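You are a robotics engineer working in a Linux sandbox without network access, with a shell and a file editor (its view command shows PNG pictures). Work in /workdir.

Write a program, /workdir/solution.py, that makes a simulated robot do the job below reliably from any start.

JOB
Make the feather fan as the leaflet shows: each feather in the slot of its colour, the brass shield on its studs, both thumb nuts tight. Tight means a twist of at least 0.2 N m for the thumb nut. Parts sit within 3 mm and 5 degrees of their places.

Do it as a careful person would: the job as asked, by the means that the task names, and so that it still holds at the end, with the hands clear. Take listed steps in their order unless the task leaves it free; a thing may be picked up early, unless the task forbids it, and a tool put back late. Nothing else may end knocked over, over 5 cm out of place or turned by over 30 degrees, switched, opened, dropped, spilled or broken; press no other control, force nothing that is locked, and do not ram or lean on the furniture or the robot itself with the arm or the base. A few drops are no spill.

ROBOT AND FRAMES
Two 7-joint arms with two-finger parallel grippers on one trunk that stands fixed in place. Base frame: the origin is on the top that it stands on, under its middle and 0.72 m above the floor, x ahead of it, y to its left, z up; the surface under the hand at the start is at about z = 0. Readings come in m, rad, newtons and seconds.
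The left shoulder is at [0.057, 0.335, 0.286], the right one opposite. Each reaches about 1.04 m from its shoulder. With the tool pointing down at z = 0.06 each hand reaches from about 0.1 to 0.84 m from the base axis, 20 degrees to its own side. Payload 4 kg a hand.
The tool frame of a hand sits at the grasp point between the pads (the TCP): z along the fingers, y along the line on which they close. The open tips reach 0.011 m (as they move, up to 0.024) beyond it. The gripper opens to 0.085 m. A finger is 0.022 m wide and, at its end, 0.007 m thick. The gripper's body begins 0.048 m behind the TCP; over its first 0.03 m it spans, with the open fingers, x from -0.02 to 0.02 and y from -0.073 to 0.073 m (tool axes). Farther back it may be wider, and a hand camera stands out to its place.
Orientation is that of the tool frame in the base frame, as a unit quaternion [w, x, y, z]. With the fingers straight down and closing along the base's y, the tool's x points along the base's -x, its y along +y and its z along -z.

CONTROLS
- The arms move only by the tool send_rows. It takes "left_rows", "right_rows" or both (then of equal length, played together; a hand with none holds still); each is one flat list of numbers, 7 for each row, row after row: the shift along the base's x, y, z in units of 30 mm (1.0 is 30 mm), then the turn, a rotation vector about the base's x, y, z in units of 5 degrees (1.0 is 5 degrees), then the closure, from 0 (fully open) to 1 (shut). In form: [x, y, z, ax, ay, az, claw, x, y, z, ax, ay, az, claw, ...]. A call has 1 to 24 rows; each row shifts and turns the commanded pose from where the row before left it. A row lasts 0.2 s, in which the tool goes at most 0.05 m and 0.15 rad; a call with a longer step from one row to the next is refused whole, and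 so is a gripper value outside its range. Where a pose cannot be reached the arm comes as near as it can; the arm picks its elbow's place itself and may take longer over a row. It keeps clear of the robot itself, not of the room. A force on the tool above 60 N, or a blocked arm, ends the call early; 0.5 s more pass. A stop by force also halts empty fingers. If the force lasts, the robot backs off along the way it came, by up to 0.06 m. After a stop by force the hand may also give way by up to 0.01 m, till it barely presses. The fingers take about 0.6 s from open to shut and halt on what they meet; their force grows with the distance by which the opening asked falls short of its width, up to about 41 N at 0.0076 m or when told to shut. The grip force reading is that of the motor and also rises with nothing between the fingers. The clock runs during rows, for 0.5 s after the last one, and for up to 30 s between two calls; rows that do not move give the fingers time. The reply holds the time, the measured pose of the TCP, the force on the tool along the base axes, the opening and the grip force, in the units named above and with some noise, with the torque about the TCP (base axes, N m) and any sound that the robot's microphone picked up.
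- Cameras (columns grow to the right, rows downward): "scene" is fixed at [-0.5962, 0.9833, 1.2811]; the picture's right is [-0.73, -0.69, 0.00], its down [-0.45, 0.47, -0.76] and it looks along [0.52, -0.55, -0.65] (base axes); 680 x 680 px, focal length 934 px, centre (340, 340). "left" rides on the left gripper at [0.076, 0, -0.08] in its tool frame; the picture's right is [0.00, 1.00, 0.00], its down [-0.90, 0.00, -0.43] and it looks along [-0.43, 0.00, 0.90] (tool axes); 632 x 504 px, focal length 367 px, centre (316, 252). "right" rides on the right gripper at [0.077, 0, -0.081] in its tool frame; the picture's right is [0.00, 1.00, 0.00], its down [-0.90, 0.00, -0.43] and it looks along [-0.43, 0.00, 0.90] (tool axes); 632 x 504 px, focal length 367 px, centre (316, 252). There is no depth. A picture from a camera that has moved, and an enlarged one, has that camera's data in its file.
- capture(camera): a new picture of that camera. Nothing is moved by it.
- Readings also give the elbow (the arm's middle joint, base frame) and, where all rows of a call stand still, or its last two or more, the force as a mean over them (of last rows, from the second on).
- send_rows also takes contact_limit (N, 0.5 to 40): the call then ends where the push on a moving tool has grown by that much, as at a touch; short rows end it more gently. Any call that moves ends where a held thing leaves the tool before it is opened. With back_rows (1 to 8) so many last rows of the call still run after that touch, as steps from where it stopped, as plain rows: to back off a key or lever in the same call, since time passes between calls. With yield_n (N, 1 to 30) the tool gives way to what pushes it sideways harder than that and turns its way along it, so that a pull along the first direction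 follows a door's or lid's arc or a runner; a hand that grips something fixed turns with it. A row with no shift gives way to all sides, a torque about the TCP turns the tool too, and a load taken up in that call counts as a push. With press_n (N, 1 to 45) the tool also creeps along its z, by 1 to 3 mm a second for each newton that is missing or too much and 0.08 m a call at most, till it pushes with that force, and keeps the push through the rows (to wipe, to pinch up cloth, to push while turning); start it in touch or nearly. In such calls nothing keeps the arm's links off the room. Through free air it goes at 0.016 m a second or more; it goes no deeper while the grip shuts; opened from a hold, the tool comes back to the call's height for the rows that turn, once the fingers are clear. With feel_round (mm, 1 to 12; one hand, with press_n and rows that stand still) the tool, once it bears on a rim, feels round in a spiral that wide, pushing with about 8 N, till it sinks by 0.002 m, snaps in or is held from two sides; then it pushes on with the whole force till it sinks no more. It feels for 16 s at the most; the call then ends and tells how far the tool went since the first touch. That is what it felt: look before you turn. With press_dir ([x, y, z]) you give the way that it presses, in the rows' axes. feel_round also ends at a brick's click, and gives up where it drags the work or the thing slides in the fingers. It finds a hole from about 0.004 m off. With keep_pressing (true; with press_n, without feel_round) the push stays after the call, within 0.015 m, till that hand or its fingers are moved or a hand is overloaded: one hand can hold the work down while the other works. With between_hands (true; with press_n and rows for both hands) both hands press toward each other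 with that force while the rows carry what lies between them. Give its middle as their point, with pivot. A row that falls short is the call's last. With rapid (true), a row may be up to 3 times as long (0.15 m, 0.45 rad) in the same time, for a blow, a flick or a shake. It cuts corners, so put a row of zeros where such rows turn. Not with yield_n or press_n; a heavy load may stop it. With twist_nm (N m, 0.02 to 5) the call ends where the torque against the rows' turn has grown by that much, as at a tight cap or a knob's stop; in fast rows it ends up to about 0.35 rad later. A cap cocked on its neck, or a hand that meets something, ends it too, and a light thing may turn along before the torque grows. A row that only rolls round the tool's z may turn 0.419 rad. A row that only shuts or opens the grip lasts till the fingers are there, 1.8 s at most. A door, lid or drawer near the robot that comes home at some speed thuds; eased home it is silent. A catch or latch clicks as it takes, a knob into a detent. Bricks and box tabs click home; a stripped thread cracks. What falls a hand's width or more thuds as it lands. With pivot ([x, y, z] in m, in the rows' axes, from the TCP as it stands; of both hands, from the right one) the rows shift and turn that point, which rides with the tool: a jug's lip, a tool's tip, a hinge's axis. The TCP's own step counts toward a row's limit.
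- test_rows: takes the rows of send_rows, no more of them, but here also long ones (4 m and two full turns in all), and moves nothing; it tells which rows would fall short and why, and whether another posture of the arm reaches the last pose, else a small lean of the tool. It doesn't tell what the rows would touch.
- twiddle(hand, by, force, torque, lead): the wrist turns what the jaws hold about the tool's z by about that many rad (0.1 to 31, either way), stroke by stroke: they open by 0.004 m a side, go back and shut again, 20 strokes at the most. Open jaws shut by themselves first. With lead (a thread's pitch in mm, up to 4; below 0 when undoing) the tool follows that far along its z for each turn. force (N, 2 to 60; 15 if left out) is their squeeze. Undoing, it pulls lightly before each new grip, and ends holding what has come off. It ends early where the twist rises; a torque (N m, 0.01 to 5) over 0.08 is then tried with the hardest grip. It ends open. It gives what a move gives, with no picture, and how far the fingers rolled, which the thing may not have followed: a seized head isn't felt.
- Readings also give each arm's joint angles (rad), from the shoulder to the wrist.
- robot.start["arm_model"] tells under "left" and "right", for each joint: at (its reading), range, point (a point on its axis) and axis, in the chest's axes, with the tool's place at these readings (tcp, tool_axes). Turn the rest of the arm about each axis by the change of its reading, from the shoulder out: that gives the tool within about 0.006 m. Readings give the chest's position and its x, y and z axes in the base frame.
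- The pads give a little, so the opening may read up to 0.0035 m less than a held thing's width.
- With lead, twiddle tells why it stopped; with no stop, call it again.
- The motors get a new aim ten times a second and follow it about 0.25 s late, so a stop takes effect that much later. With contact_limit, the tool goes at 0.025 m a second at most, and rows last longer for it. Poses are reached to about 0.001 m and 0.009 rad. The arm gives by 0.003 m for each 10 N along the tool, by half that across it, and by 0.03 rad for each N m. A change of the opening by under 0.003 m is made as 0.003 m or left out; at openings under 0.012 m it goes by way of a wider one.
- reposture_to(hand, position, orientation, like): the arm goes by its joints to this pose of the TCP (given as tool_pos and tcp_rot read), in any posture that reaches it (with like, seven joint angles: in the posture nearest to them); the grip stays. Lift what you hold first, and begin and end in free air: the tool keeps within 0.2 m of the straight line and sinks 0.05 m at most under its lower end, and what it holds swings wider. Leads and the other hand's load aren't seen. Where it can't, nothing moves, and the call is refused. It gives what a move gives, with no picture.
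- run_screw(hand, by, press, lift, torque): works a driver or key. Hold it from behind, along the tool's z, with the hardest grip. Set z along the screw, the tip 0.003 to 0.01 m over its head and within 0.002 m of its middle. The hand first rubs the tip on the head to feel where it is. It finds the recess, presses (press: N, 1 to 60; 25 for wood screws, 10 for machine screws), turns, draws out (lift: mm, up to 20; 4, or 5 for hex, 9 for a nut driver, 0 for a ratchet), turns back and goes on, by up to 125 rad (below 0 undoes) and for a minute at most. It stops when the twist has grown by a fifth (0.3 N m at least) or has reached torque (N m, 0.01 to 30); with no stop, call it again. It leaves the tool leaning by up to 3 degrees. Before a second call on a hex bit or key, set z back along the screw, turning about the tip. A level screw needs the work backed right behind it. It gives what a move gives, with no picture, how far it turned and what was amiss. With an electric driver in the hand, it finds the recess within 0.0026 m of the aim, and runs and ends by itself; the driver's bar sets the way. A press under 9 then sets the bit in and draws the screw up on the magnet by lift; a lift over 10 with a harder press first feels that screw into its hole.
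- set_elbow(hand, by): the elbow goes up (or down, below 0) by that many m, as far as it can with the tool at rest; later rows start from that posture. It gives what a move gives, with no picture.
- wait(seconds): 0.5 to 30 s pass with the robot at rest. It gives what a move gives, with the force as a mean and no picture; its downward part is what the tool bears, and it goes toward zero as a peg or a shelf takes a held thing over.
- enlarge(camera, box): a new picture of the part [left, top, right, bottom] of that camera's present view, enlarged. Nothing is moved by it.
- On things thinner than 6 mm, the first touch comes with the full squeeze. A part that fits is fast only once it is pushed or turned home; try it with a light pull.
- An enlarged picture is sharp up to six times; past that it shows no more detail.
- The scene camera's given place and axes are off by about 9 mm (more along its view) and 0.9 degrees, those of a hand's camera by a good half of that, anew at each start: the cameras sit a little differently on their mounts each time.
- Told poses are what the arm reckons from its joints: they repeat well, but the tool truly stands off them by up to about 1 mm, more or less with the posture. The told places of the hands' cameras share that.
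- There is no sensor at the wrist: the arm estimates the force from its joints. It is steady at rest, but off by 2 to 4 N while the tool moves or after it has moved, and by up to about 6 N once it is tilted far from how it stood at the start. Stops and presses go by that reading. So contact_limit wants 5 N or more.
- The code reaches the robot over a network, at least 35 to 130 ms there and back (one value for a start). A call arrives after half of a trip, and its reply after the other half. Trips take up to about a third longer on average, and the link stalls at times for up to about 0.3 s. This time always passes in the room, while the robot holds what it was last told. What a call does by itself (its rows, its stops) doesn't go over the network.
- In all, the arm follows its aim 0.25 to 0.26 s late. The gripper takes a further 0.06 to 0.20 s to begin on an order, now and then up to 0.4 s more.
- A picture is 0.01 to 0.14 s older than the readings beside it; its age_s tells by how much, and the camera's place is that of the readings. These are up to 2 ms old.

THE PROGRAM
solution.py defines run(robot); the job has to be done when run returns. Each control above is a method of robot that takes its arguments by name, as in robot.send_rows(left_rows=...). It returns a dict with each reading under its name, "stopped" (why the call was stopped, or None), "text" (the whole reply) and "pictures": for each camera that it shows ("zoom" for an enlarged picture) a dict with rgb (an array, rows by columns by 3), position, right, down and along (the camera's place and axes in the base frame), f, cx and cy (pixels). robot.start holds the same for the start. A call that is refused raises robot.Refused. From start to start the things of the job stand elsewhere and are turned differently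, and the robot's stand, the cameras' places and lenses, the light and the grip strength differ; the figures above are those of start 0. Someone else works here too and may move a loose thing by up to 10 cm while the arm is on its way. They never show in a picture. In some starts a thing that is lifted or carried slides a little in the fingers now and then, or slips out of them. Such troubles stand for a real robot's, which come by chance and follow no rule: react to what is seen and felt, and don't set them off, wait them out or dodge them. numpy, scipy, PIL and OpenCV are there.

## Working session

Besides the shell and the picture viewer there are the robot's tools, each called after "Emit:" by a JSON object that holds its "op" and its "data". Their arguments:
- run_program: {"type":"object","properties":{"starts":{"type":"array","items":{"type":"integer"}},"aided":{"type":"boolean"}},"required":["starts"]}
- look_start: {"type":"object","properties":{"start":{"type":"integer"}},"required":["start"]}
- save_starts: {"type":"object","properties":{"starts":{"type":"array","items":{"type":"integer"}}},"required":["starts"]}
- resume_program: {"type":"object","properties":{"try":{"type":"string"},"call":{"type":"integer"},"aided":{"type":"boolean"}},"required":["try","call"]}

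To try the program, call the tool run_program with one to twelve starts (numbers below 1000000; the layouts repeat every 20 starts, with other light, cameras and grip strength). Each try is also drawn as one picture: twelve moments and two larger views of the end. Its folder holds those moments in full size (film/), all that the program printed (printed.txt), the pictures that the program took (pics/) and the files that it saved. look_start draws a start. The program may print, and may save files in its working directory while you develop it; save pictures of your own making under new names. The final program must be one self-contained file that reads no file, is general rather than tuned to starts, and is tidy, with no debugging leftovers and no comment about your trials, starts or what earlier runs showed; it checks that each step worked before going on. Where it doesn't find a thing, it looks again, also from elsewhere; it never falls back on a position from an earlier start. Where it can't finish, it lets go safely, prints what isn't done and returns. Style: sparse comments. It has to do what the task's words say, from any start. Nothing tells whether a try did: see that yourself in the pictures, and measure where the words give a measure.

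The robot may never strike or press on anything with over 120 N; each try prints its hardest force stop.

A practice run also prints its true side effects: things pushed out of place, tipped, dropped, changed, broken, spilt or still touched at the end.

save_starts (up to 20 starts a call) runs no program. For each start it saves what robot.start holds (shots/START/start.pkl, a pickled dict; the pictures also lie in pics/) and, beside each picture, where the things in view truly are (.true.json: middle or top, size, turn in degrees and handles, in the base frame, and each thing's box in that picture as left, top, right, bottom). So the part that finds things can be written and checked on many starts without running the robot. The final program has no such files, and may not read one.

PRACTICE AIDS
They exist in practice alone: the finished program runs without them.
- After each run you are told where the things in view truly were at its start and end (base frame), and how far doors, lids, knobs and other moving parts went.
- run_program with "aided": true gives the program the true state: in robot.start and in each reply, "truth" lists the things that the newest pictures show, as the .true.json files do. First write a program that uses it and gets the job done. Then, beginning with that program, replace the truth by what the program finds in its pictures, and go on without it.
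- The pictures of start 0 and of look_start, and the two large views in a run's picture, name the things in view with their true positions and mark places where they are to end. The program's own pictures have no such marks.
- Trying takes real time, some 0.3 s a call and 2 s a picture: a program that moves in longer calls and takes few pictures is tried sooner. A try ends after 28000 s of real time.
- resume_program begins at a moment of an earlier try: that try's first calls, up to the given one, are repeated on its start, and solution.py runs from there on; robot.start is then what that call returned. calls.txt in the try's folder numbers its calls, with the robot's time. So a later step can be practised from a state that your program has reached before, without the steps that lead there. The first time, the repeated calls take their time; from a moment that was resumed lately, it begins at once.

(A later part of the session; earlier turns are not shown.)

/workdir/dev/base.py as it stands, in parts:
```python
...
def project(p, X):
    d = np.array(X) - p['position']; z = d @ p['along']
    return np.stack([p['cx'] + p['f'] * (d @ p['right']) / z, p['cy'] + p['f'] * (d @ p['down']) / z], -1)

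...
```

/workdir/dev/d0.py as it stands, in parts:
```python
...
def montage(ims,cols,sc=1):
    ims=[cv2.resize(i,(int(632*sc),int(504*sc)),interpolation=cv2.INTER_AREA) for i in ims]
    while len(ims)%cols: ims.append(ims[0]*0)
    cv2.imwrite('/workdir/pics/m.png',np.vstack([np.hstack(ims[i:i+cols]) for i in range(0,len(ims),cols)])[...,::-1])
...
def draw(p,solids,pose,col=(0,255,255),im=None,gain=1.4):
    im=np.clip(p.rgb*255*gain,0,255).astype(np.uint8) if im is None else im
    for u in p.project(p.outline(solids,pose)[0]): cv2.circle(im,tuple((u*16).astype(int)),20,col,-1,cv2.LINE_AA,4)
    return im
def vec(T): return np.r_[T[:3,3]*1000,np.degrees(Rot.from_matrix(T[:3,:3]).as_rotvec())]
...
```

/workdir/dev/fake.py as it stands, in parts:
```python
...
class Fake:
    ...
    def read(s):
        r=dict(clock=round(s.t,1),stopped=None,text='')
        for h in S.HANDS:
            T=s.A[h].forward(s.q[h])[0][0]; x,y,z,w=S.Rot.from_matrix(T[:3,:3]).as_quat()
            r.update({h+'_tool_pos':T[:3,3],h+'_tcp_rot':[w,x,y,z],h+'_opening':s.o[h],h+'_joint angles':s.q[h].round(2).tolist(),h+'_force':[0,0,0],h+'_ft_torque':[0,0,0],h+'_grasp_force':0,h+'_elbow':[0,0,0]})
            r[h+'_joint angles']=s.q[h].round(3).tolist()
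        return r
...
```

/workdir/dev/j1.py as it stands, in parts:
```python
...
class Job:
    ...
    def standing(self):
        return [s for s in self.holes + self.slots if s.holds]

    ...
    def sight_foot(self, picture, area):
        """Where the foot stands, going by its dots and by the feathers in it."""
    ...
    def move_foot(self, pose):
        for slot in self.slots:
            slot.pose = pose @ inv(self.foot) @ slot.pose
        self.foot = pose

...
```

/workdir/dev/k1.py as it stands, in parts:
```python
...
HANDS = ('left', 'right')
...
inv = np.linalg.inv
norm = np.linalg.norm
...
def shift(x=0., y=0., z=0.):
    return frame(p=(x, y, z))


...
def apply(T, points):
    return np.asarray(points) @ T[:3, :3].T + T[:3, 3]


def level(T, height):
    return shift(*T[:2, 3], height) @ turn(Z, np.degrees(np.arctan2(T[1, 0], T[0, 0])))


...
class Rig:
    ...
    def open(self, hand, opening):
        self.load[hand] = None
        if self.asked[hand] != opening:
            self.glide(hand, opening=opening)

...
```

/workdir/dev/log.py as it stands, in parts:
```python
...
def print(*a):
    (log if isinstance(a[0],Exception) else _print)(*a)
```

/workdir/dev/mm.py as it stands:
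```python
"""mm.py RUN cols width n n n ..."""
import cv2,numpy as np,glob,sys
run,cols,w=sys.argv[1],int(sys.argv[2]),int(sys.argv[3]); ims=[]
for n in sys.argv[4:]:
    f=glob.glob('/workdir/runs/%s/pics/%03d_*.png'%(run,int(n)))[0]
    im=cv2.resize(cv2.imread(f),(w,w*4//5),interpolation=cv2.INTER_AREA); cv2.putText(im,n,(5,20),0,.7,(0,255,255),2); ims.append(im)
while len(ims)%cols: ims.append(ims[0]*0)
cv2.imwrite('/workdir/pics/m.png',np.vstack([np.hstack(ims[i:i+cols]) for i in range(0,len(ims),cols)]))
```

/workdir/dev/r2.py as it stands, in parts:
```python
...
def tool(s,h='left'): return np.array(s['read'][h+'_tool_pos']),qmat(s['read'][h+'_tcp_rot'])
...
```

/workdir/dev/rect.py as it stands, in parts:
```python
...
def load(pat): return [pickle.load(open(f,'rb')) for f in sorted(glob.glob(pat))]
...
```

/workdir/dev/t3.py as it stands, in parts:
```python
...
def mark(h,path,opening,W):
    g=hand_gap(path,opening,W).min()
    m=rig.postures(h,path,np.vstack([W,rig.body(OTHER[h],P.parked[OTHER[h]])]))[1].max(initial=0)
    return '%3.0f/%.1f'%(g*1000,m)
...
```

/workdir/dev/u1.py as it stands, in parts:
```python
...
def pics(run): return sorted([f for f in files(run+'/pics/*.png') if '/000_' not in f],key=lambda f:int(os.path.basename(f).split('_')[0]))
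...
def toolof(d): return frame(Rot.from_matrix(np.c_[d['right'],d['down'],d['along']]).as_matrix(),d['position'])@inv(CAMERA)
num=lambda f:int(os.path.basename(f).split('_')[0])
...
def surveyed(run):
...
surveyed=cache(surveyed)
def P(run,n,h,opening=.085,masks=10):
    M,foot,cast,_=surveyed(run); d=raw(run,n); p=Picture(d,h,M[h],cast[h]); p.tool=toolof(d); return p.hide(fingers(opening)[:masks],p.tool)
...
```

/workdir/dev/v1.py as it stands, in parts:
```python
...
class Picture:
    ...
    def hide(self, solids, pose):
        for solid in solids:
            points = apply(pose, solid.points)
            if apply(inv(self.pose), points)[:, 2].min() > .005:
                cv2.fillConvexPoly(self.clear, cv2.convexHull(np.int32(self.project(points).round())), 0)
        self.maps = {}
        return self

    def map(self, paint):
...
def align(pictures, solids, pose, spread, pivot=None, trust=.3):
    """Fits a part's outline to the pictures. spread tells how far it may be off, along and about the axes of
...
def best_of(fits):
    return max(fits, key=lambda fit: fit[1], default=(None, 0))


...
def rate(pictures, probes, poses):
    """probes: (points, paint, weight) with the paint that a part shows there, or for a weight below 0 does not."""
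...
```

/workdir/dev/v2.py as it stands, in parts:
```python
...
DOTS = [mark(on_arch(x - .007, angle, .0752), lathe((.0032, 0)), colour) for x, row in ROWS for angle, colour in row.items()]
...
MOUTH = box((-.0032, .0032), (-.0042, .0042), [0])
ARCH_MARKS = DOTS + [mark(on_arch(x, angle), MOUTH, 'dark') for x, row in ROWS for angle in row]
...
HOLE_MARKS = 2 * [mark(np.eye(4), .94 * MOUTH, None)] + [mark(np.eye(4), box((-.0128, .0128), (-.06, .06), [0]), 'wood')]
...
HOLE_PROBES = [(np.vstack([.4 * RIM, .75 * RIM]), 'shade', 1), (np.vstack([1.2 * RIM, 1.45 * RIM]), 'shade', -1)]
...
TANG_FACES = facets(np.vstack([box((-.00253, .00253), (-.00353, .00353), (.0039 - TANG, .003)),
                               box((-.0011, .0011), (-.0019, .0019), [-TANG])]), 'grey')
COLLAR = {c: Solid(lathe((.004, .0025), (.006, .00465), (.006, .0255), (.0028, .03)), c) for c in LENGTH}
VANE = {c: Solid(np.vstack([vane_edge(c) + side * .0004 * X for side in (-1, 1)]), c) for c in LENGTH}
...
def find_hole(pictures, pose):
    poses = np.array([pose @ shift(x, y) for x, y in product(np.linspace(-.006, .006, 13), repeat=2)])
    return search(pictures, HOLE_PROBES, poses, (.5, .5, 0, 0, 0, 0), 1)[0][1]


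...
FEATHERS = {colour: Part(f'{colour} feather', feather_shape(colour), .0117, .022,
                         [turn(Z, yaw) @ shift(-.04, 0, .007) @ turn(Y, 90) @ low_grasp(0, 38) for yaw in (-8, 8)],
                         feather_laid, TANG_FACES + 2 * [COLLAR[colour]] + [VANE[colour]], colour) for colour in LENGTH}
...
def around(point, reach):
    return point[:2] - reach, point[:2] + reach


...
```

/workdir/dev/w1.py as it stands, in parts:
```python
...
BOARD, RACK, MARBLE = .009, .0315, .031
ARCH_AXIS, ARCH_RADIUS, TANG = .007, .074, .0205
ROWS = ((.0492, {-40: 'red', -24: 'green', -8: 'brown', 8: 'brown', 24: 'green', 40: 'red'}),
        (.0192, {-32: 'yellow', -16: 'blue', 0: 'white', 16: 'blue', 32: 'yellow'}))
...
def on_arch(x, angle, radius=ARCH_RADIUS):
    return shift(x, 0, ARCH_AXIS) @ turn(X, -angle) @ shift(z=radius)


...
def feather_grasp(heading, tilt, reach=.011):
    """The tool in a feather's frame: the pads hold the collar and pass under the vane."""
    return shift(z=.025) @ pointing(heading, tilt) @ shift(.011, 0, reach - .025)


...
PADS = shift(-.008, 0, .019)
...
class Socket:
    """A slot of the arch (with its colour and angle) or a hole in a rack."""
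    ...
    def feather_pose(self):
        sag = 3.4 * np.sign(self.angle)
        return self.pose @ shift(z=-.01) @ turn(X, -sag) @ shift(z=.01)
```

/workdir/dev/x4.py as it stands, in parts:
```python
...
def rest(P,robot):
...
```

View /workdir/pics/m.png

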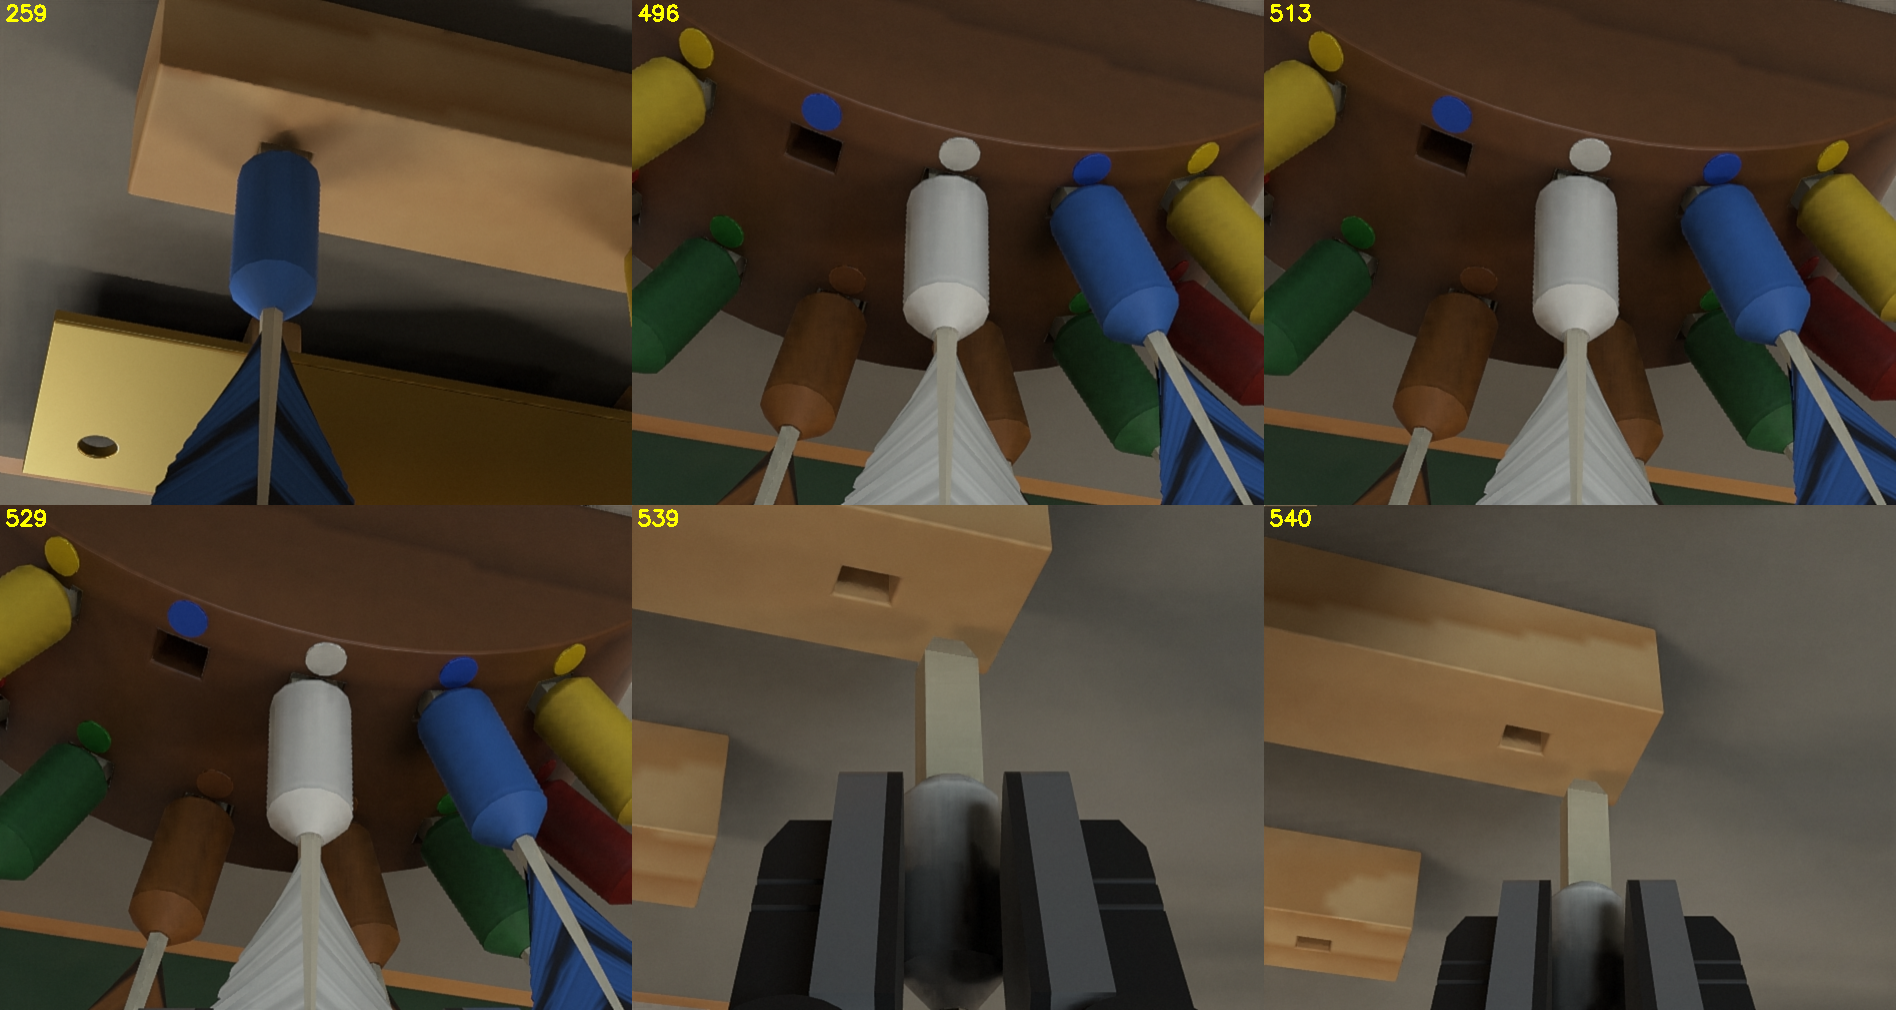

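```bash
cd /workdir/dev; cat > c120.py <<'E'
"""calls with their picture numbers: c120.py RUN pic_from pic_to"""
exec(open('/workdir/dev/u1.py').read())
run=sys.argv[1]; a,b=map(int,sys.argv[2:4]); it=iter(pics(run)); n=0; last=0
for l in open('/workdir/runs/%s/calls.txt'%run):
    w=l.split()
    if len(w)<4: continue
    pic=w[3] in('capture','enlarge')
    if pic: n=num(next(it))
    if a<=n<=b: print(w[0],'%s(%.1f)'%(w[3][:4],float(w[1])-last)+(' #%d'%n if pic else ''),*w[4:],end='; ')
    last=float(w[1])
print()
E
python c120.py 043_start245 254 277; python c120.py 043_start245 487 554; python c120.py 043_start239 189 232; grep -n "def take_in" -A22 k1.py
```

```text
219 enla(0.1) #254; 220 repo(4.5); 221 repo(5.3); 222 repo(1.9); 223 repo(4.0); 224 enla(0.1) #259; 225 send(2.4); 226 send(1.1); 227 send(2.0); 228 send(1.6); 229 repo(0.8); 230 send(0.9); 231 send(3.0); 232 repo(3.7); 233 repo(2.0); 234 repo(7.0); 235 repo(3.3); 236 send(1.3); 237 enla(0.1) #274; 238 repo(3.3); 239 repo(2.9); 240 capt(0.1) #277; 241 repo(3.3); 
434 enla(0.1) #487; 435 send(2.0); 436 enla(0.0) #489; 437 enla(0.4) #490; 438 send(0.9); 439 send(2.3); 440 send(1.8); 441 send(1.5); 442 send(3.1); 443 enla(0.1) #496; 444 send(2.4); 445 send(1.1); 446 send(2.0); 447 send(1.6); 448 enla(0.0) #502; 449 send(2.0); 450 enla(0.1) #504; 451 enla(0.3) #505; 452 send(0.9); 453 send(2.3); 454 send(1.9); 455 send(4.8); 456 send(0.7); 457 send(1.6); 458 send(3.1); 459 enla(0.1) #513; 460 send(2.4); 461 send(1.0); 462 send(1.9); 463 send(1.6); 464 enla(0.0) #518; 465 send(2.1); 466 enla(0.0) #520; 467 enla(0.3) #521; 468 send(0.9); 469 send(2.2); 470 send(2.0); 471 send(4.3); 472 send(1.0); 473 send(1.4); 474 send(3.2); 475 enla(0.0) #529; 476 send(2.5); 477 send(0.9); 478 send(2.0); 479 send(1.5); 480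 repo(1.9); 481 repo(2.4); 482 enla(0.0) #537; 483 send(2.0); 484 enla(0.1) #539; 485 enla(0.3) #540; 486 send(2.6); 487 repo(4.7); 488 repo(4.7); 489 repo(3.9); 490 send(4.8); 491 send(0.9); 492 send(3.0); 493 repo(2.0); 494 repo(5.2); 495 repo(3.6); 496 repo(7.3); 497 repo(2.6); 498 send(1.4); 499 enla(0.0) #554; 500 repo(2.0); 501 repo(2.2); 
160 enla(0.1) #189; 161 send(2.0); 162 enla(0.2) #191; 163 enla(0.5) #192; 164 send(0.8); 165 send(1.9); 166 send(0.9); 167 send(0.8); 168 enla(0.1) #197; 169 enla(0.5) #198; 170 send(0.9); 171 send(1.9); 172 send(0.8); 173 send(0.8); 174 enla(0.1) #203; 175 enla(0.5) #204; 176 send(0.9); 177 send(1.8); 178 send(0.8); 179 send(0.8); 180 enla(0.1) #210; 181 enla(0.5) #211; 182 send(2.6); 183 repo(1.1); 184 enla(0.1) #214; 185 send(2.1); 186 enla(0.2) #216; 187 enla(0.4) #217; 188 send(0.9); 189 send(2.6); 190 send(1.9); 191 send(4.4); 192 send(1.1); 193 send(1.4); 194 send(3.3); 195 enla(0.1) #226; 196 send(3.1); 197 repo(2.3); 198 repo(8.6); 199 repo(1.9); 200 enla(0.2) #232; 201 send(17.2); 202 repo(3.1); 203 repo(2.6); 
343:    def take_in(self, reply, may_stop=False):
344-        self.state = reply
345-        for hand, load in self.load.items():
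346-            if load and abs(self.opening(hand) - load.width) > .0018:
347-                load.width = self.opening(hand)
348-                raise Mishap(f'the {load.part.name} slipped in the {hand} hand')
349-        if reply['stopped'] and not may_stop:
350-            raise Mishap('the arm was stopped on its way')
351-
352-    def send(self, hand, rows, **options):
353-        claw = np.clip(1 - self.asked[hand] / .085, 0, 1)
354-        for i in range(0, len(rows), 24):
355-            flat = [float(v) for row in rows[i:i + 24] for v in (*row, claw)]
356-            self.take_in(self.robot.send_rows(**{hand + '_rows': flat}, **options), may_stop=bool(options))
357-            if self.state['stopped']:
358-                return False
359-        return True
360-
361-    def glide(self, hand, *poses, step=.015, opening=None, **options):
362-        """Sets the opening, then goes on straight lines through the poses; False if the move was stopped."""
363-        rows, here = [], self.pose(hand)
364-        if opening is not None:
365-            self.asked[hand], rows = opening, [np.zeros(6)]
```

```bash
cd /workdir/dev; cat > c121.py <<'E'
exec(open('/workdir/dev/u1.py').read())
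run='043_start245'; foot0=surveyed(run)[1]; print(vec(foot0))
J=Job.__new__(Job); J.foot=np.eye(4); J.slots=[Socket(on_arch(x,a),c,a) for x,row in ROWS for a,c in row.items()]; J.move_foot(foot0); J.holes=[]
for s in J.slots[:6]+[J.slots[10]]: s.holds=s.colour
print([(s.angle,s.holds) for s in J.slots])
for n,h in ((274,'right'),(366,'right')):
    pose,seen=J.sight_foot(P(run,n,h),around(foot0[:3,3],.2)); print(n,vec(pose),vec(level(pose,0)),seen)
    if n==274: J.move_foot(level(pose,0))
for s in J.slots:
    if (s.angle,s.colour) in((-32,'yellow'),(16,'blue')): s.holds=s.colour
sock=[s for s in J.slots if s.colour=='white'][0]
def L(n,h,o):
    p=P(run,n,h,o)
    for s in J.standing(): p.hide([COLLAR[s.holds],VANE[s.holds]],s.feather_pose())
    return p
for h in HANDS:
  for a,b in ((490,496),(505,513),(521,529)):
    p=L(a,h,.0117); p.hide(FEATHERS['white'].look,p.tool@inv(feather_grasp(15,25)))
    fit=lambda foot:align([p],ARCH_MARKS,foot,(1,1,.6,0,0,0))
    foot,seen=best_of([fit(J.foot),fit(align([p],DOTS,J.foot,(3,3,1,0,0,0))[0])]); seat=foot@inv(J.foot)@sock.pose
    p=L(b,h,.017); rest=Socket(seat,angle=0).feather_pose()
    pose,s2=align([p],2*[COLLAR['white']]+[VANE['white']],rest,(.6,.6,4,3,1.5,0),rest@shift(z=-.005))
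    f2,s3=align([p],ARCH_MARKS,foot,(1,1,.6,0,0,0))
    print(h,a,vec(foot)[:3],round(seen,2),'feather',vec(inv(seat)@pose),round(s2,2),'foot in 2nd',vec(f2)[:3],round(s3,2))
E
python c121.py; python mm.py 043_start239 4 480 191 192 197 198 203 204 210 211 216 217 226
```

```text
[310.962  86.039   0.      0.      0.     -0.039]
[(-40, 'red'), (-24, 'green'), (-8, 'brown'), (8, 'brown'), (24, 'green'), (40, 'red'), (-32, None), (-16, None), (0, None), (16, None), (32, 'yellow')]
274 [312.313  94.44    0.949   0.09   -0.186   0.047] [312.313  94.44    0.      0.      0.      0.047] 0.557778
366 [312.182  94.092   0.389   0.068   0.019   0.036] [312.182  94.092   0.      0.      0.      0.036] 0.5523817
left 490 [310.221  93.431   0.635] 0.34 feather [-0.834  0.27   0.959  0.545  0.828 -0.   ] 0.72 foot in 2nd [310.066  93.894   0.671] 0.32
left 505 [310.083  93.249   0.646] 0.36 feather [-0.525 -0.156  1.078  0.769  0.56  -0.   ] 0.73 foot in 2nd [310.42   93.589   0.632] 0.32
left 521 [310.121  93.305   0.495] 0.35 feather [-0.266 -0.575  1.283  0.658  0.676 -0.   ] 0.76 foot in 2nd [310.752  93.505   0.685] 0.32
right 490 [308.737  96.659   0.513] 0.13 feather [-0.666  1.307 -6.104 -1.281 -0.537 -0.   ] 0.26 foot in 2nd [307.795  96.298   0.175] 0.12
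right 505 [308.686  96.554   0.33 ] 0.14 feather [-0.57   1.015 -5.59  -0.206 -0.459 -0.   ] 0.3 foot in 2nd [308.27   95.515   0.08 ] 0.13
right 521 [308.684  96.578   0.225] 0.14 feather [-0.435  0.62  -5.159 -0.153 -0.618 -0.   ] 0.3 foot in 2nd [308.567  95.426   0.246] 0.12
```

View /workdir/pics/m.png

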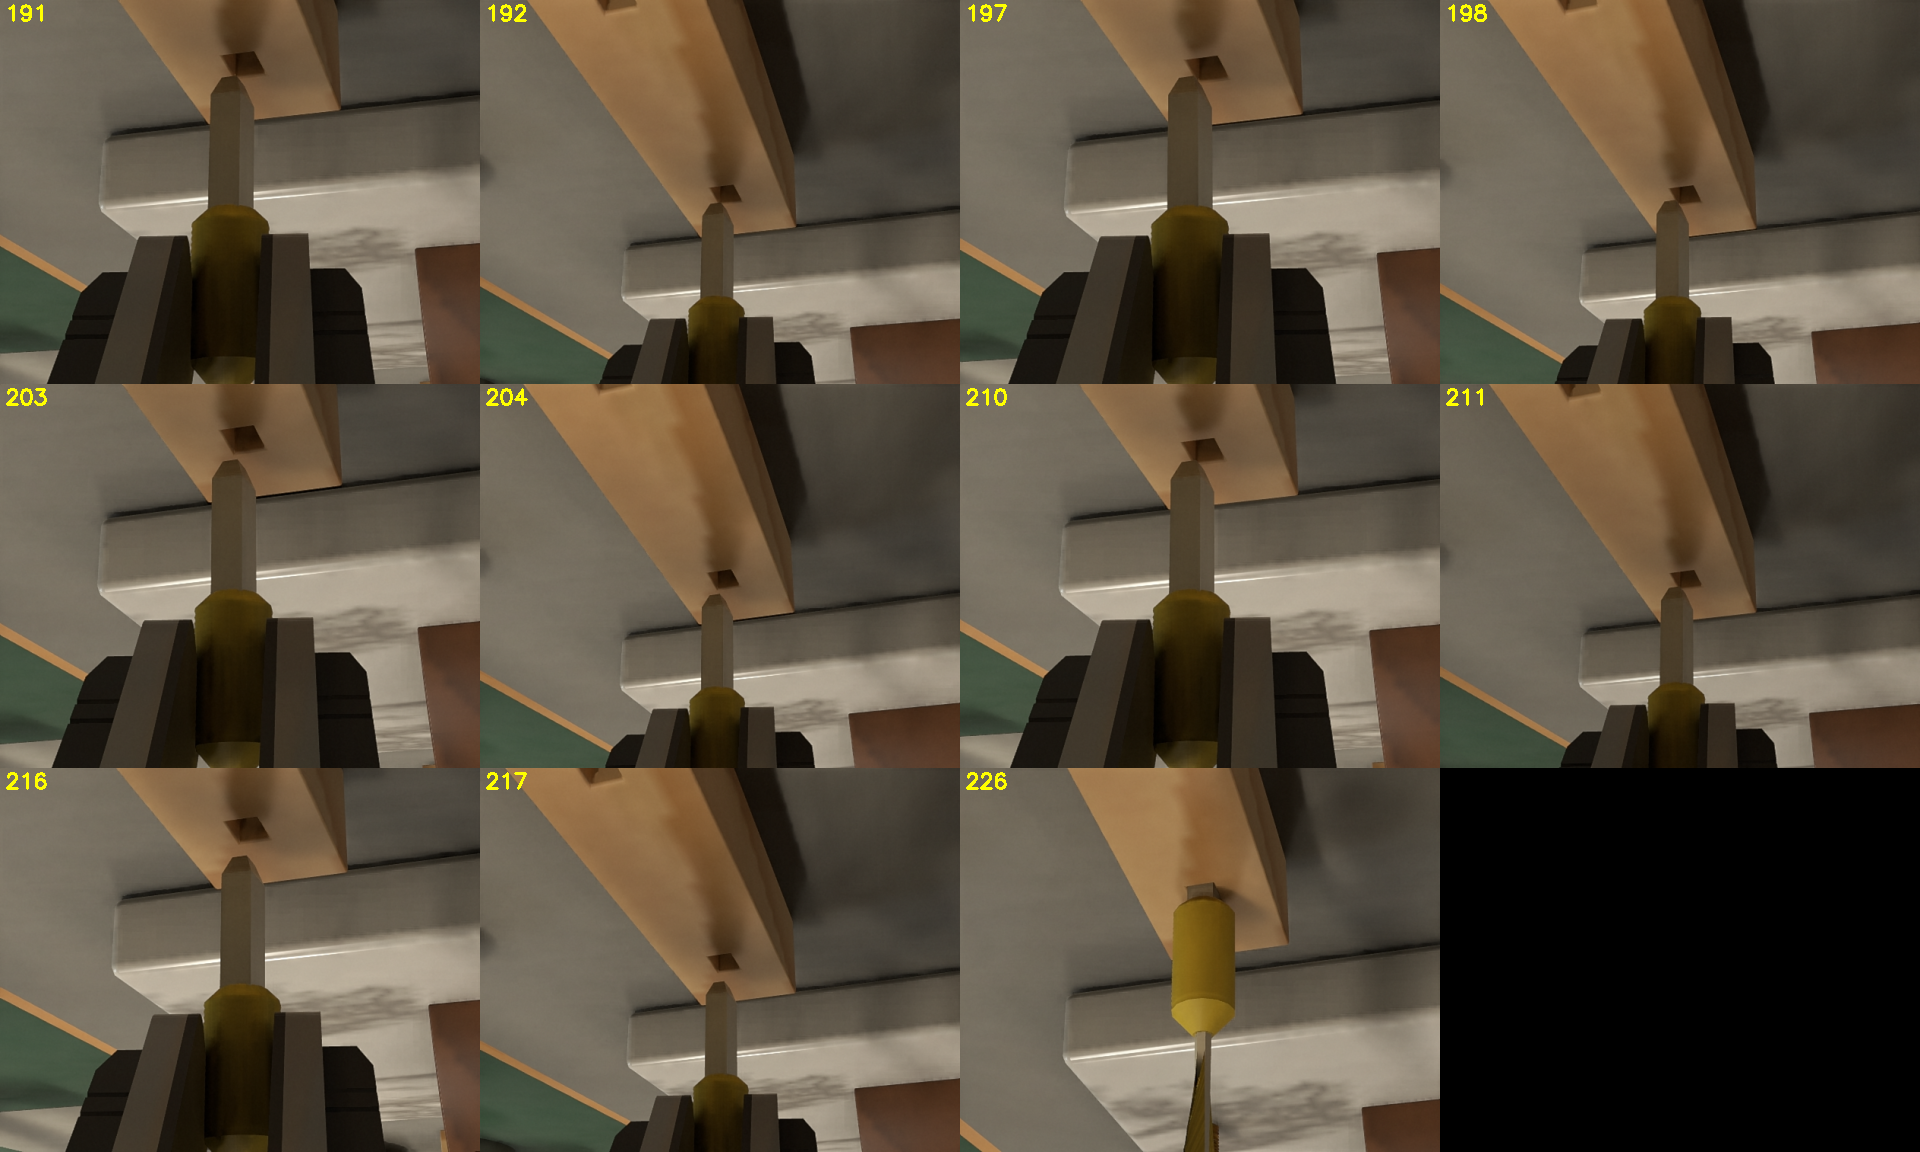

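```bash
cd /workdir/dev; cat > c122.py <<'E'
exec(open('/workdir/dev/u1.py').read())
run='043_start239'; ims=[]
for n in (192,198,204,211,217):
  for h in HANDS:
    p=P(run,n,h,.0117); held=p.tool@inv(feather_grasp(-105,42)); 
    q=P(run,n-1,h,.0117,2); held,s0=align([q],TANG_FACES+2*[COLLAR['yellow']],held,(1.2,1,1.2,1.5,2.5,1.5),q.tool@PADS)
    p.hide(FEATHERS['yellow'].look,held)
    T=find_hole([p],shift(.3,.265,RACK)); seat,seen=align([p],HOLE_MARKS,T,(.6,.6,.5,0,0,0))
    print(n,h,'tip',(apply(held,-TANG*Z)*1000).round(1),round(s0,2),'found',vec(T)[:3],round(rate([p],HOLE_PROBES,[T])[0],2),'seat',vec(seat)[:3],round(seen,2))
    im=draw(p,HOLE_MARKS,seat); im=draw(p,HOLE_MARKS[:1],T,(255,0,0),im); im=draw(p,TANG_FACES,held,(0,255,0),im); u=p.project(seat[:3,3]).astype(int); ims.append(im[u[1]-80:u[1]+80,u[0]-100:u[0]+100])
montage(ims[::2]+ims[1::2],5,.6)
E
python c122.py
cat > c123.py <<'E'
"""seat depth as read after each release into the arch"""
exec(open('/workdir/dev/u1.py').read())
for s in map(int,sys.argv[1:]):
    run='043_start%d'%s; foot0=surveyed(run)[1]; fs=[f for f in pics(run) if 'zoom' in f and num(f)>52]
    tools={num(f):toolof(json.load(open(f[:-3]+'json'))) for f in fs}; ns=sorted(tools); out=[]; filled=[]
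    slots=[Socket(foot0@on_arch(x,a),c,a) for x,row in ROWS for a,c in row.items()]
    for a,b in zip(ns,ns[1:]):
        if a-1 not in tools or b+1 in tools: continue
        grip=apply(tools[a],np.array([-.008,0,.015])); sock=min(slots,key=lambda k:norm(apply(k.pose,.053*Z)-grip))
        if norm(apply(sock.pose,.053*Z)-grip)>.016 or norm((tools[a]-tools[b])[:3,3])>.09: continue
        res=[]
        for h in HANDS:
            def L(n,o):
                p=P(run,n,h,o)
                for k in filled:
                    if k is not sock: p.hide([COLLAR[k.colour],VANE[k.colour]],k.feather_pose())
                return p
            p=L(a,.0117); p.hide(FEATHERS[sock.colour].look,sock.pose@shift(z=TANG+.006))
            fit=lambda foot:align([p],ARCH_MARKS,foot,(1,1,.6,0,0,0))
            foot,seen=best_of([fit(foot0),fit(align([p],DOTS,foot0,(3,3,1,0,0,0))[0])]); seat=foot@inv(foot0)@sock.pose
            p=L(b,.017); rest=Socket(seat,angle=sock.angle).feather_pose()
            pose,s2=align([p],2*[COLLAR[sock.colour]]+[VANE[sock.colour]],rest,(.6,.6,4,3,1.5,0),rest@shift(z=-.005))
            res.append((seen+s2-50*norm((foot-foot0)[:3,3]),'%s%d%s %.1f'%(sock.colour[:2],sock.angle,h[0],vec(inv(seat)@pose)[2])))
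        filled.append(sock); out.append(max(res)[1])
    print(s,' | '.join(out),flush=True)
E
(python c123.py 236 237 238 239 240 241 > /tmp/a.txt 2>&1 &) ; python c123.py 242 243 244 245 246 247; sleep 5; cat /tmp/a.txt
```

```text
192 left tip [298.5 268.2  38.2] 0.28 found [299.519 264.38   31.5  ] 0.19 seat [299.429 264.988  31.576] 0.46
192 right tip [298.9 266.9  40.5] 0.1 found [307.763 257.142  31.5  ] 0.1 seat [307.501 257.343  31.181] 0.11
198 left tip [297.9 270.6  38.4] 0.29 found [299.288 265.166  31.5  ] 0.23 seat [299.334 265.289  31.74 ] 0.47
198 right tip [296.6 270.1  40.9] 0.09 found [291.657 276.755  31.5  ] 0.17 seat [291.088 276.911  31.442] 0.33
204 left tip [297.9 265.5  40.7] 0.25 found [299.28 264.72  31.5 ] 0.22 seat [299.302 265.089  31.808] 0.48
204 right tip [298.5 264.4  40.7] 0.1 found [307.436 256.939  31.5  ] 0.09 seat [307.324 257.105  31.429] 0.11
211 left tip [298.8 270.1  38.7] 0.31 found [299.265 264.247  31.5  ] 0.2 seat [299.171 264.914  31.552] 0.44
211 right tip [297.3 269.   41.2] 0.11 found [307.362 257.91   31.5  ] 0.1 seat [307.241 257.968  31.332] 0.11
217 left tip [298.7 265.4  42. ] 0.28 found [299.29  264.814  31.5  ] 0.2 seat [299.373 265.216  31.752] 0.46
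217 right tip [299.3 264.5  41.7] 0.09 found [308.1   258.673  31.5  ] 0.1 seat [308.056 258.599  31.568] 0.1
242 re-40l -1.1 | gr-24l -1.0 | br-8l -1.2 | br8l -1.3 | re40l -1.5 | gr24l -1.8 | ye32r -0.7 | ye-32l -0.1 | bl-16l 0.5 | bl16r -0.4 | wh0r 0.3
243 re-40l -1.6 | gr-24l -1.8 | br-8l -1.1 | br8l -1.8 | gr24l -1.7 | re40l -2.1 | ye32r -1.0 | bl16r 0.1 | ye-32l -0.6 | wh0l 1.0 | wh0l 0.9 | bl-16r -0.8
244 re-40l -0.6 | gr-24l -1.9 | br-8l -1.8 | br8l -2.0 | gr24l -1.1 | re40l -1.6 | ye32r -0.5 | bl16r 0.8 | ye-32l -0.6 | wh0l 0.9 | wh0l 0.8 | wh0l 0.9 | bl-16r -0.0
245 re-40l -1.0 | gr-24l -2.1 | br-8l -1.9 | br8l -1.5 | gr24l 0.4 | gr24l 0.9 | gr24l -1.9 | re40r -1.7 | ye32r 4.4 | ye-32r 0.0 | bl16l 2.5 | wh0l 2.1 | wh0l 2.5 | wh0r -3.4 | bl-16r -3.9 | wh0l -0.1
246 re-40l -1.3 | gr-24l -1.8 | br-8l -1.9 | br8l -1.7 | gr24l -1.6 | re40l -2.4 | ye32r -0.9 | bl16r 0.1 | ye-32l -0.7 | wh0l -0.2 | bl-16r -0.0
247 re-40l -1.4 | gr-24l -2.3 | br-8l -1.8 | br8l -1.7 | gr24l -0.7 | re40l -1.8 | ye32r -0.2 | bl16r 0.3 | ye-32l -0.5 | wh0l 0.4 | bl-16r -0.0
236 re-40l -1.2 | gr-24l -1.6 | br-8l -2.0 | br8l -2.1 | gr24l -1.4 | re40l -2.4 | ye32r -0.7 | bl16r -0.4 | ye-32l -0.6 | wh0l 0.5 | bl-16r 0.2
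237 re-40l -1.7 | gr-24l -1.5 | br-8l -1.8 | br8l -1.7 | gr24l -1.1 | re40l -1.7 | ye32r -1.0 | bl16r -0.2 | ye-32l -0.3 | wh0l 0.8 | bl-16r -0.3
238 re-40l -1.2 | gr-24l -1.4 | br-8l -1.6 | br8l -1.7 | gr24l -1.2 | re40l -1.4 | ye32r -0.2 | ye-32l -0.5 | bl16r -0.3 | bl-16l 0.3 | wh0l 0.4
239 re-40l -1.0 | gr-24l -1.7 | br-8l -1.6 | br8l -2.0 | gr24l -1.3 | re40l -1.9 | ye32r -1.0 | bl16r 0.3 | ye-32l -0.5 | wh0l 0.2 | bl-16r -0.6
240 re-40l -1.0 | gr-24l -2.5 | br-8l -1.6 | br8l -2.0 | re40l -0.9 | ye32r -0.5 | bl16r -0.2 | ye-32l -0.5 | wh0l 0.5 | bl-16r -0.0
241 re-40l -1.3 | gr-24l -1.5 | br-8l -2.1 | br8l -1.5 | gr24l -1.7 | re40l -1.2 | ye32r -0.5 | bl16r -0.6 | ye-32l -1.0 | wh0l 0.7 | bl-16r -0.2
```

```bash
cd /workdir/dev; cat > c122.py <<'E'
exec(open('/workdir/dev/u1.py').read())
run='043_start239'; ims=[]; h='left'
p=P(run,119,h,.02)
for st in ((.3,.265),(.302,.263),(.298,.267)):
    T,seen=align([p],[COLLAR['brown']],shift(*st,RACK),(3,3,.5,0,0,0)); print('racked',vec(T),seen)
ims.append(draw(p,[COLLAR['brown']],T))
for n in (192,198,204,211,217):
    p=P(run,n,h,.0117); held=p.tool@inv(feather_grasp(-105,42)); 
    q=P(run,n-1,h,.0117,2); held,s0=align([q],TANG_FACES+2*[COLLAR['yellow']],held,(1.2,1,1.2,1.5,2.5,1.5),q.tool@PADS)
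    print('  grip change',vec(inv(q.tool@inv(feather_grasp(-105,42)))@held))
    p.hide(FEATHERS['yellow'].look,held)
    T=find_hole([p],shift(.2985,.268,RACK)); seat,seen=align([p],HOLE_MARKS,T,(.6,.6,.5,0,0,0))
    print(n,h,'tip',(apply(held,-TANG*Z)*1000).round(1),round(s0,2),'found',vec(T)[:3],round(rate([p],HOLE_PROBES,[T])[0],2),'seat',vec(seat)[:3],round(seen,2))
    im=draw(q,HOLE_MARKS,seat); im=draw(q,TANG_FACES+[COLLAR['yellow']],held,(0,255,0),im); ims.append(im)
montage(ims,3,1)
E
python c122.py
```

```text
racked [299.822 264.937  31.419   0.      0.      0.   ] 0.58802444
racked [299.864 264.944  31.427   0.      0.      0.   ] 0.5874374
racked [299.795 264.928  31.382   0.      0.      0.   ] 0.5894693
  grip change [ 0.33   0.772 -1.907  0.248 -0.331  0.235]
192 left tip [298.5 268.2  38.2] 0.28 found [299.529 264.408  31.5  ] 0.19 seat [299.421 264.961  31.563] 0.46
  grip change [ 0.005  0.734 -2.309  0.502  0.493  0.247]
198 left tip [297.9 270.6  38.4] 0.29 found [299.229 265.176  31.5  ] 0.23 seat [299.325 265.316  31.751] 0.47
  grip change [-0.07   0.499  0.042  0.861  0.112 -0.059]
204 left tip [297.9 265.5  40.7] 0.25 found [299.287 264.734  31.5  ] 0.22 seat [299.312 265.079  31.805] 0.47
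  grip change [ 0.058  0.647 -2.292  0.357  0.187  0.282]
211 left tip [298.8 270.1  38.7] 0.31 found [299.27  264.263  31.5  ] 0.2 seat [299.177 264.896  31.542] 0.44
  grip change [0.055 0.552 0.648 0.857 0.1   0.271]
217 left tip [298.7 265.4  42. ] 0.28 found [299.364 265.039  31.5  ] 0.2 seat [299.398 265.281  31.794] 0.46
```

View /workdir/pics/m.png

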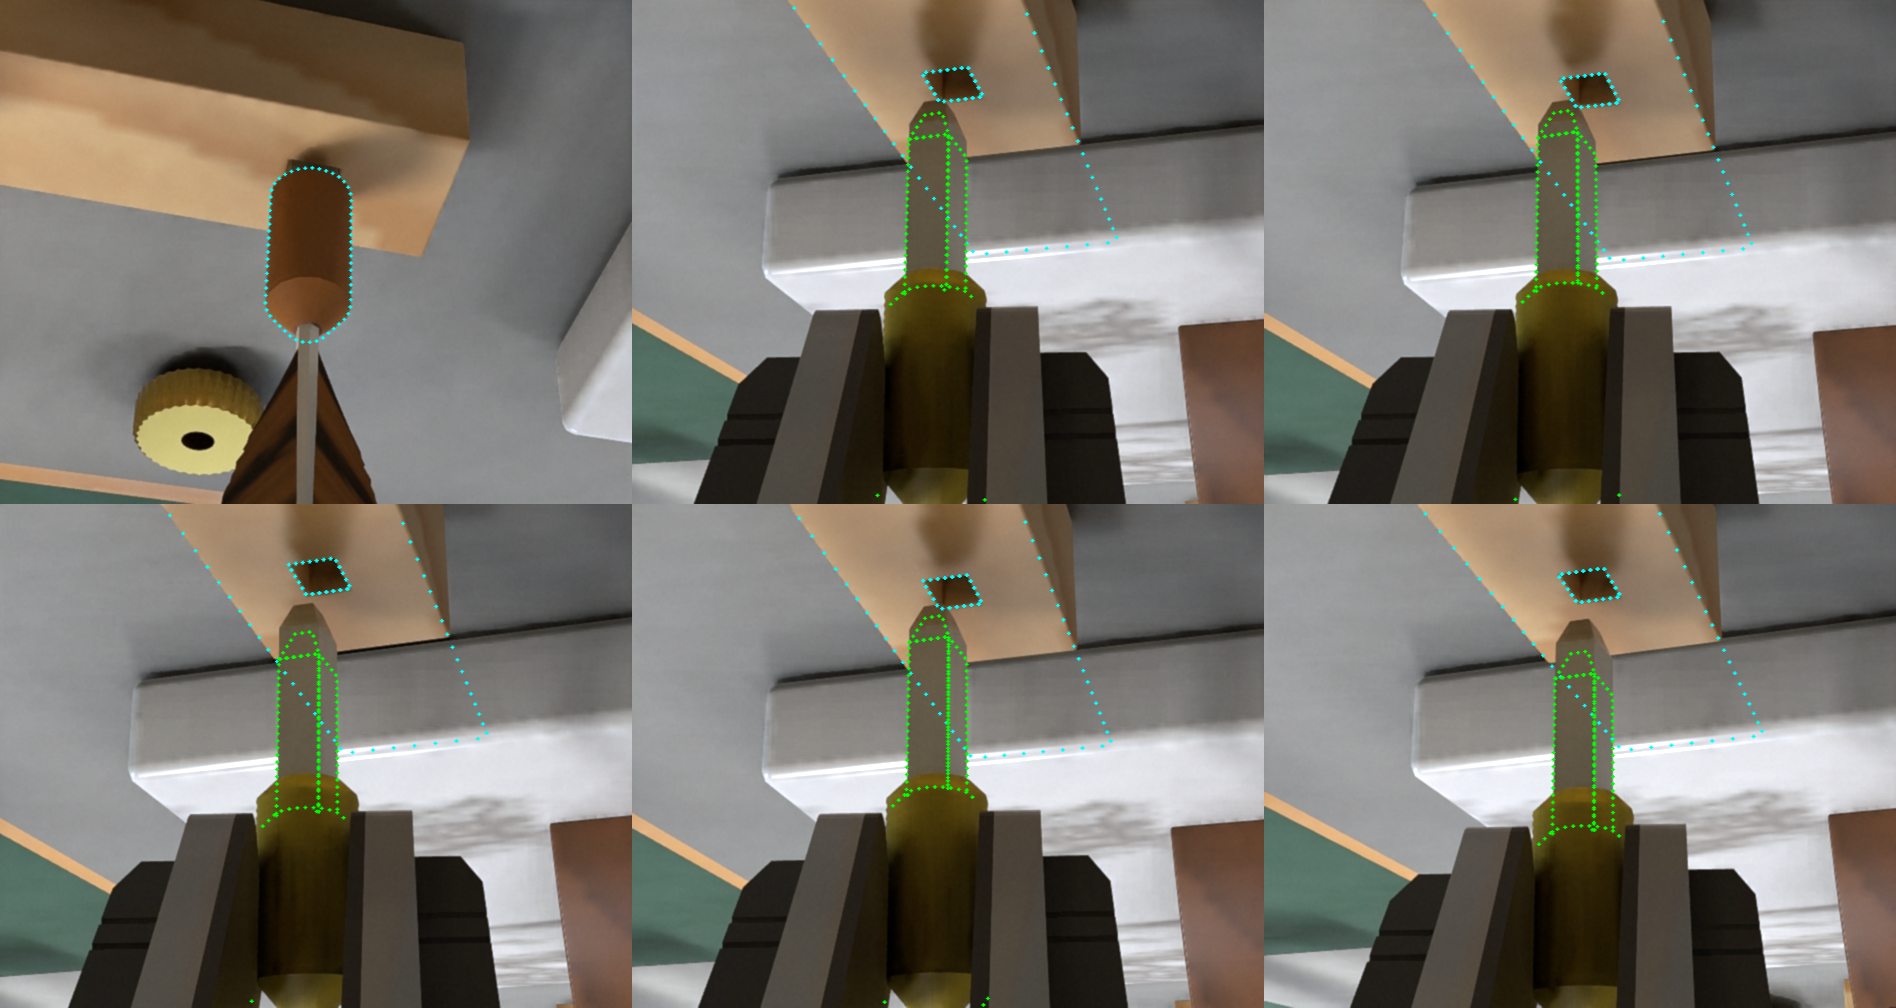

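```bash
cd /workdir/dev; cat > c124.py <<'E'
"""collects (picture after release, seat) for all arch insertions"""
exec(open('/workdir/dev/u1.py').read())
for s in map(int,sys.argv[1:]):
    run='043_start%d'%s; foot0=surveyed(run)[1]; fs=[f for f in pics(run) if 'zoom' in f and num(f)>52]
    tools={num(f):toolof(json.load(open(f[:-3]+'json'))) for f in fs}; ns=sorted(tools); out=[]; filled=[]
    slots=[Socket(foot0@on_arch(x,a),c,a) for x,row in ROWS for a,c in row.items()]
    for a,b in zip(ns,ns[1:]):
        if a-1 not in tools or b+1 in tools: continue
        grip=apply(tools[a],np.array([-.008,0,.015])); sock=min(slots,key=lambda k:norm(apply(k.pose,.053*Z)-grip))
        if norm(apply(sock.pose,.053*Z)-grip)>.016 or norm((tools[a]-tools[b])[:3,3])>.09: continue
        res=[]
        for h in HANDS:
            def L(n,o):
                p=P(run,n,h,o)
                for k in filled:
                    if k is not sock: p.hide([COLLAR[k.colour],VANE[k.colour]],k.feather_pose())
                return p
            p=L(a,.0117); p.hide(FEATHERS[sock.colour].look,sock.pose@shift(z=TANG+.006))
            fit=lambda foot:align([p],ARCH_MARKS,foot,(1,1,.6,0,0,0))
            foot,seen=best_of([fit(foot0),fit(align([p],DOTS,foot0,(3,3,1,0,0,0))[0])]); seat=foot@inv(foot0)@sock.pose
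            p=L(b,.017); rest=Socket(seat,angle=sock.angle).feather_pose()
            pose,s2=align([p],2*[COLLAR[sock.colour]]+[VANE[sock.colour]],rest,(.6,.6,4,3,1.5,0),rest@shift(z=-.005))
            res.append((seen+s2-50*norm((foot-foot0)[:3,3]),(run,b,h,sock.colour,sock.angle,seat,[(k.colour,k.feather_pose()) for k in filled if k is not sock])))
        filled.append(sock); out.append(max(res,key=lambda r:r[0])[1])
    pickle.dump(out,open('/tmp/seat%d.pkl'%s,'wb'))
E
(python c124.py 236 237 238 239 240 241 &) ; python c124.py 242 243 244 246 247; sleep 25
cat > c125.py <<'E'
exec(open('/workdir/dev/u1.py').read())
ims=[]
for run,b,h,c,ang,seat,others in load('/tmp/seat244.pkl')+load('/tmp/seat241.pkl'):
    if (c,ang) not in (('white',0),('brown',8),('blue',16)) or (c=='white' and len(ims)==3): continue
    p=P(run,b,h,.017)
    for k,T in others: p.hide([COLLAR[k],VANE[k]],T)
    rest=Socket(seat,angle=ang).feather_pose()
    pose,s2=align([p],2*[COLLAR[c]]+[VANE[c]],rest,(.6,.6,4,3,1.5,0),rest@shift(z=-.005)); print(c,vec(inv(seat)@pose))
    im=draw(p,[COLLAR[c],VANE[c]],pose,(255,0,0),gain=1.1); im=draw(p,[mark(np.eye(4),MOUTH,None)],seat,(0,255,0),im); ims.append(im)
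montage(ims[:6],3)
E
python c125.py; grep -n "class Socket" -A14 w1.py j0.py; grep -n "^LENGTH\|^TANG\|^ROWS" -A1 w1.py
```

```text
brown [-0.501 -0.001 -1.977 -3.649  0.068 -0.002]
blue [-0.286  0.352  0.839 -2.807  0.622 -0.018]
white [-0.793 -0.225  0.885  0.47   0.319 -0.   ]
brown [ 0.119  0.074 -1.53  -3.782 -0.208  0.006]
blue [-0.635  0.538 -0.65  -3.445 -0.418  0.012]
white [-0.797 -0.218  0.72   0.757  0.201 -0.   ]
w1.py:103:class Socket:
w1.py-104-    """A slot of the arch (with its colour and angle) or a hole in a rack."""
w1.py-105-
w1.py-106-    def __init__(self, pose, colour=None, angle=0, holds=None):
w1.py-107-        self.pose, self.colour, self.angle, self.holds = pose, colour, angle, holds
w1.py-108-
w1.py-109-    def feather_pose(self):
w1.py-110-        sag = 3.4 * np.sign(self.angle)
w1.py-111-        return self.pose @ shift(z=-.01) @ turn(X, -sag) @ shift(z=.01)
7:ROWS = ((.0492, {-40: 'red', -24: 'green', -8: 'brown', 8: 'brown', 24: 'green', 40: 'red'}),
8-        (.0192, {-32: 'yellow', -16: 'blue', 0: 'white', 16: 'blue', 32: 'yellow'}))
9:LENGTH = dict(red=.1545, green=.1545, brown=.1545, yellow=.1095, blue=.1095, white=.1095)
10-STUDS, STUD_TOP = np.array([[-.038, -.068, MARBLE], [-.038, .068, MARBLE]]), .047
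```

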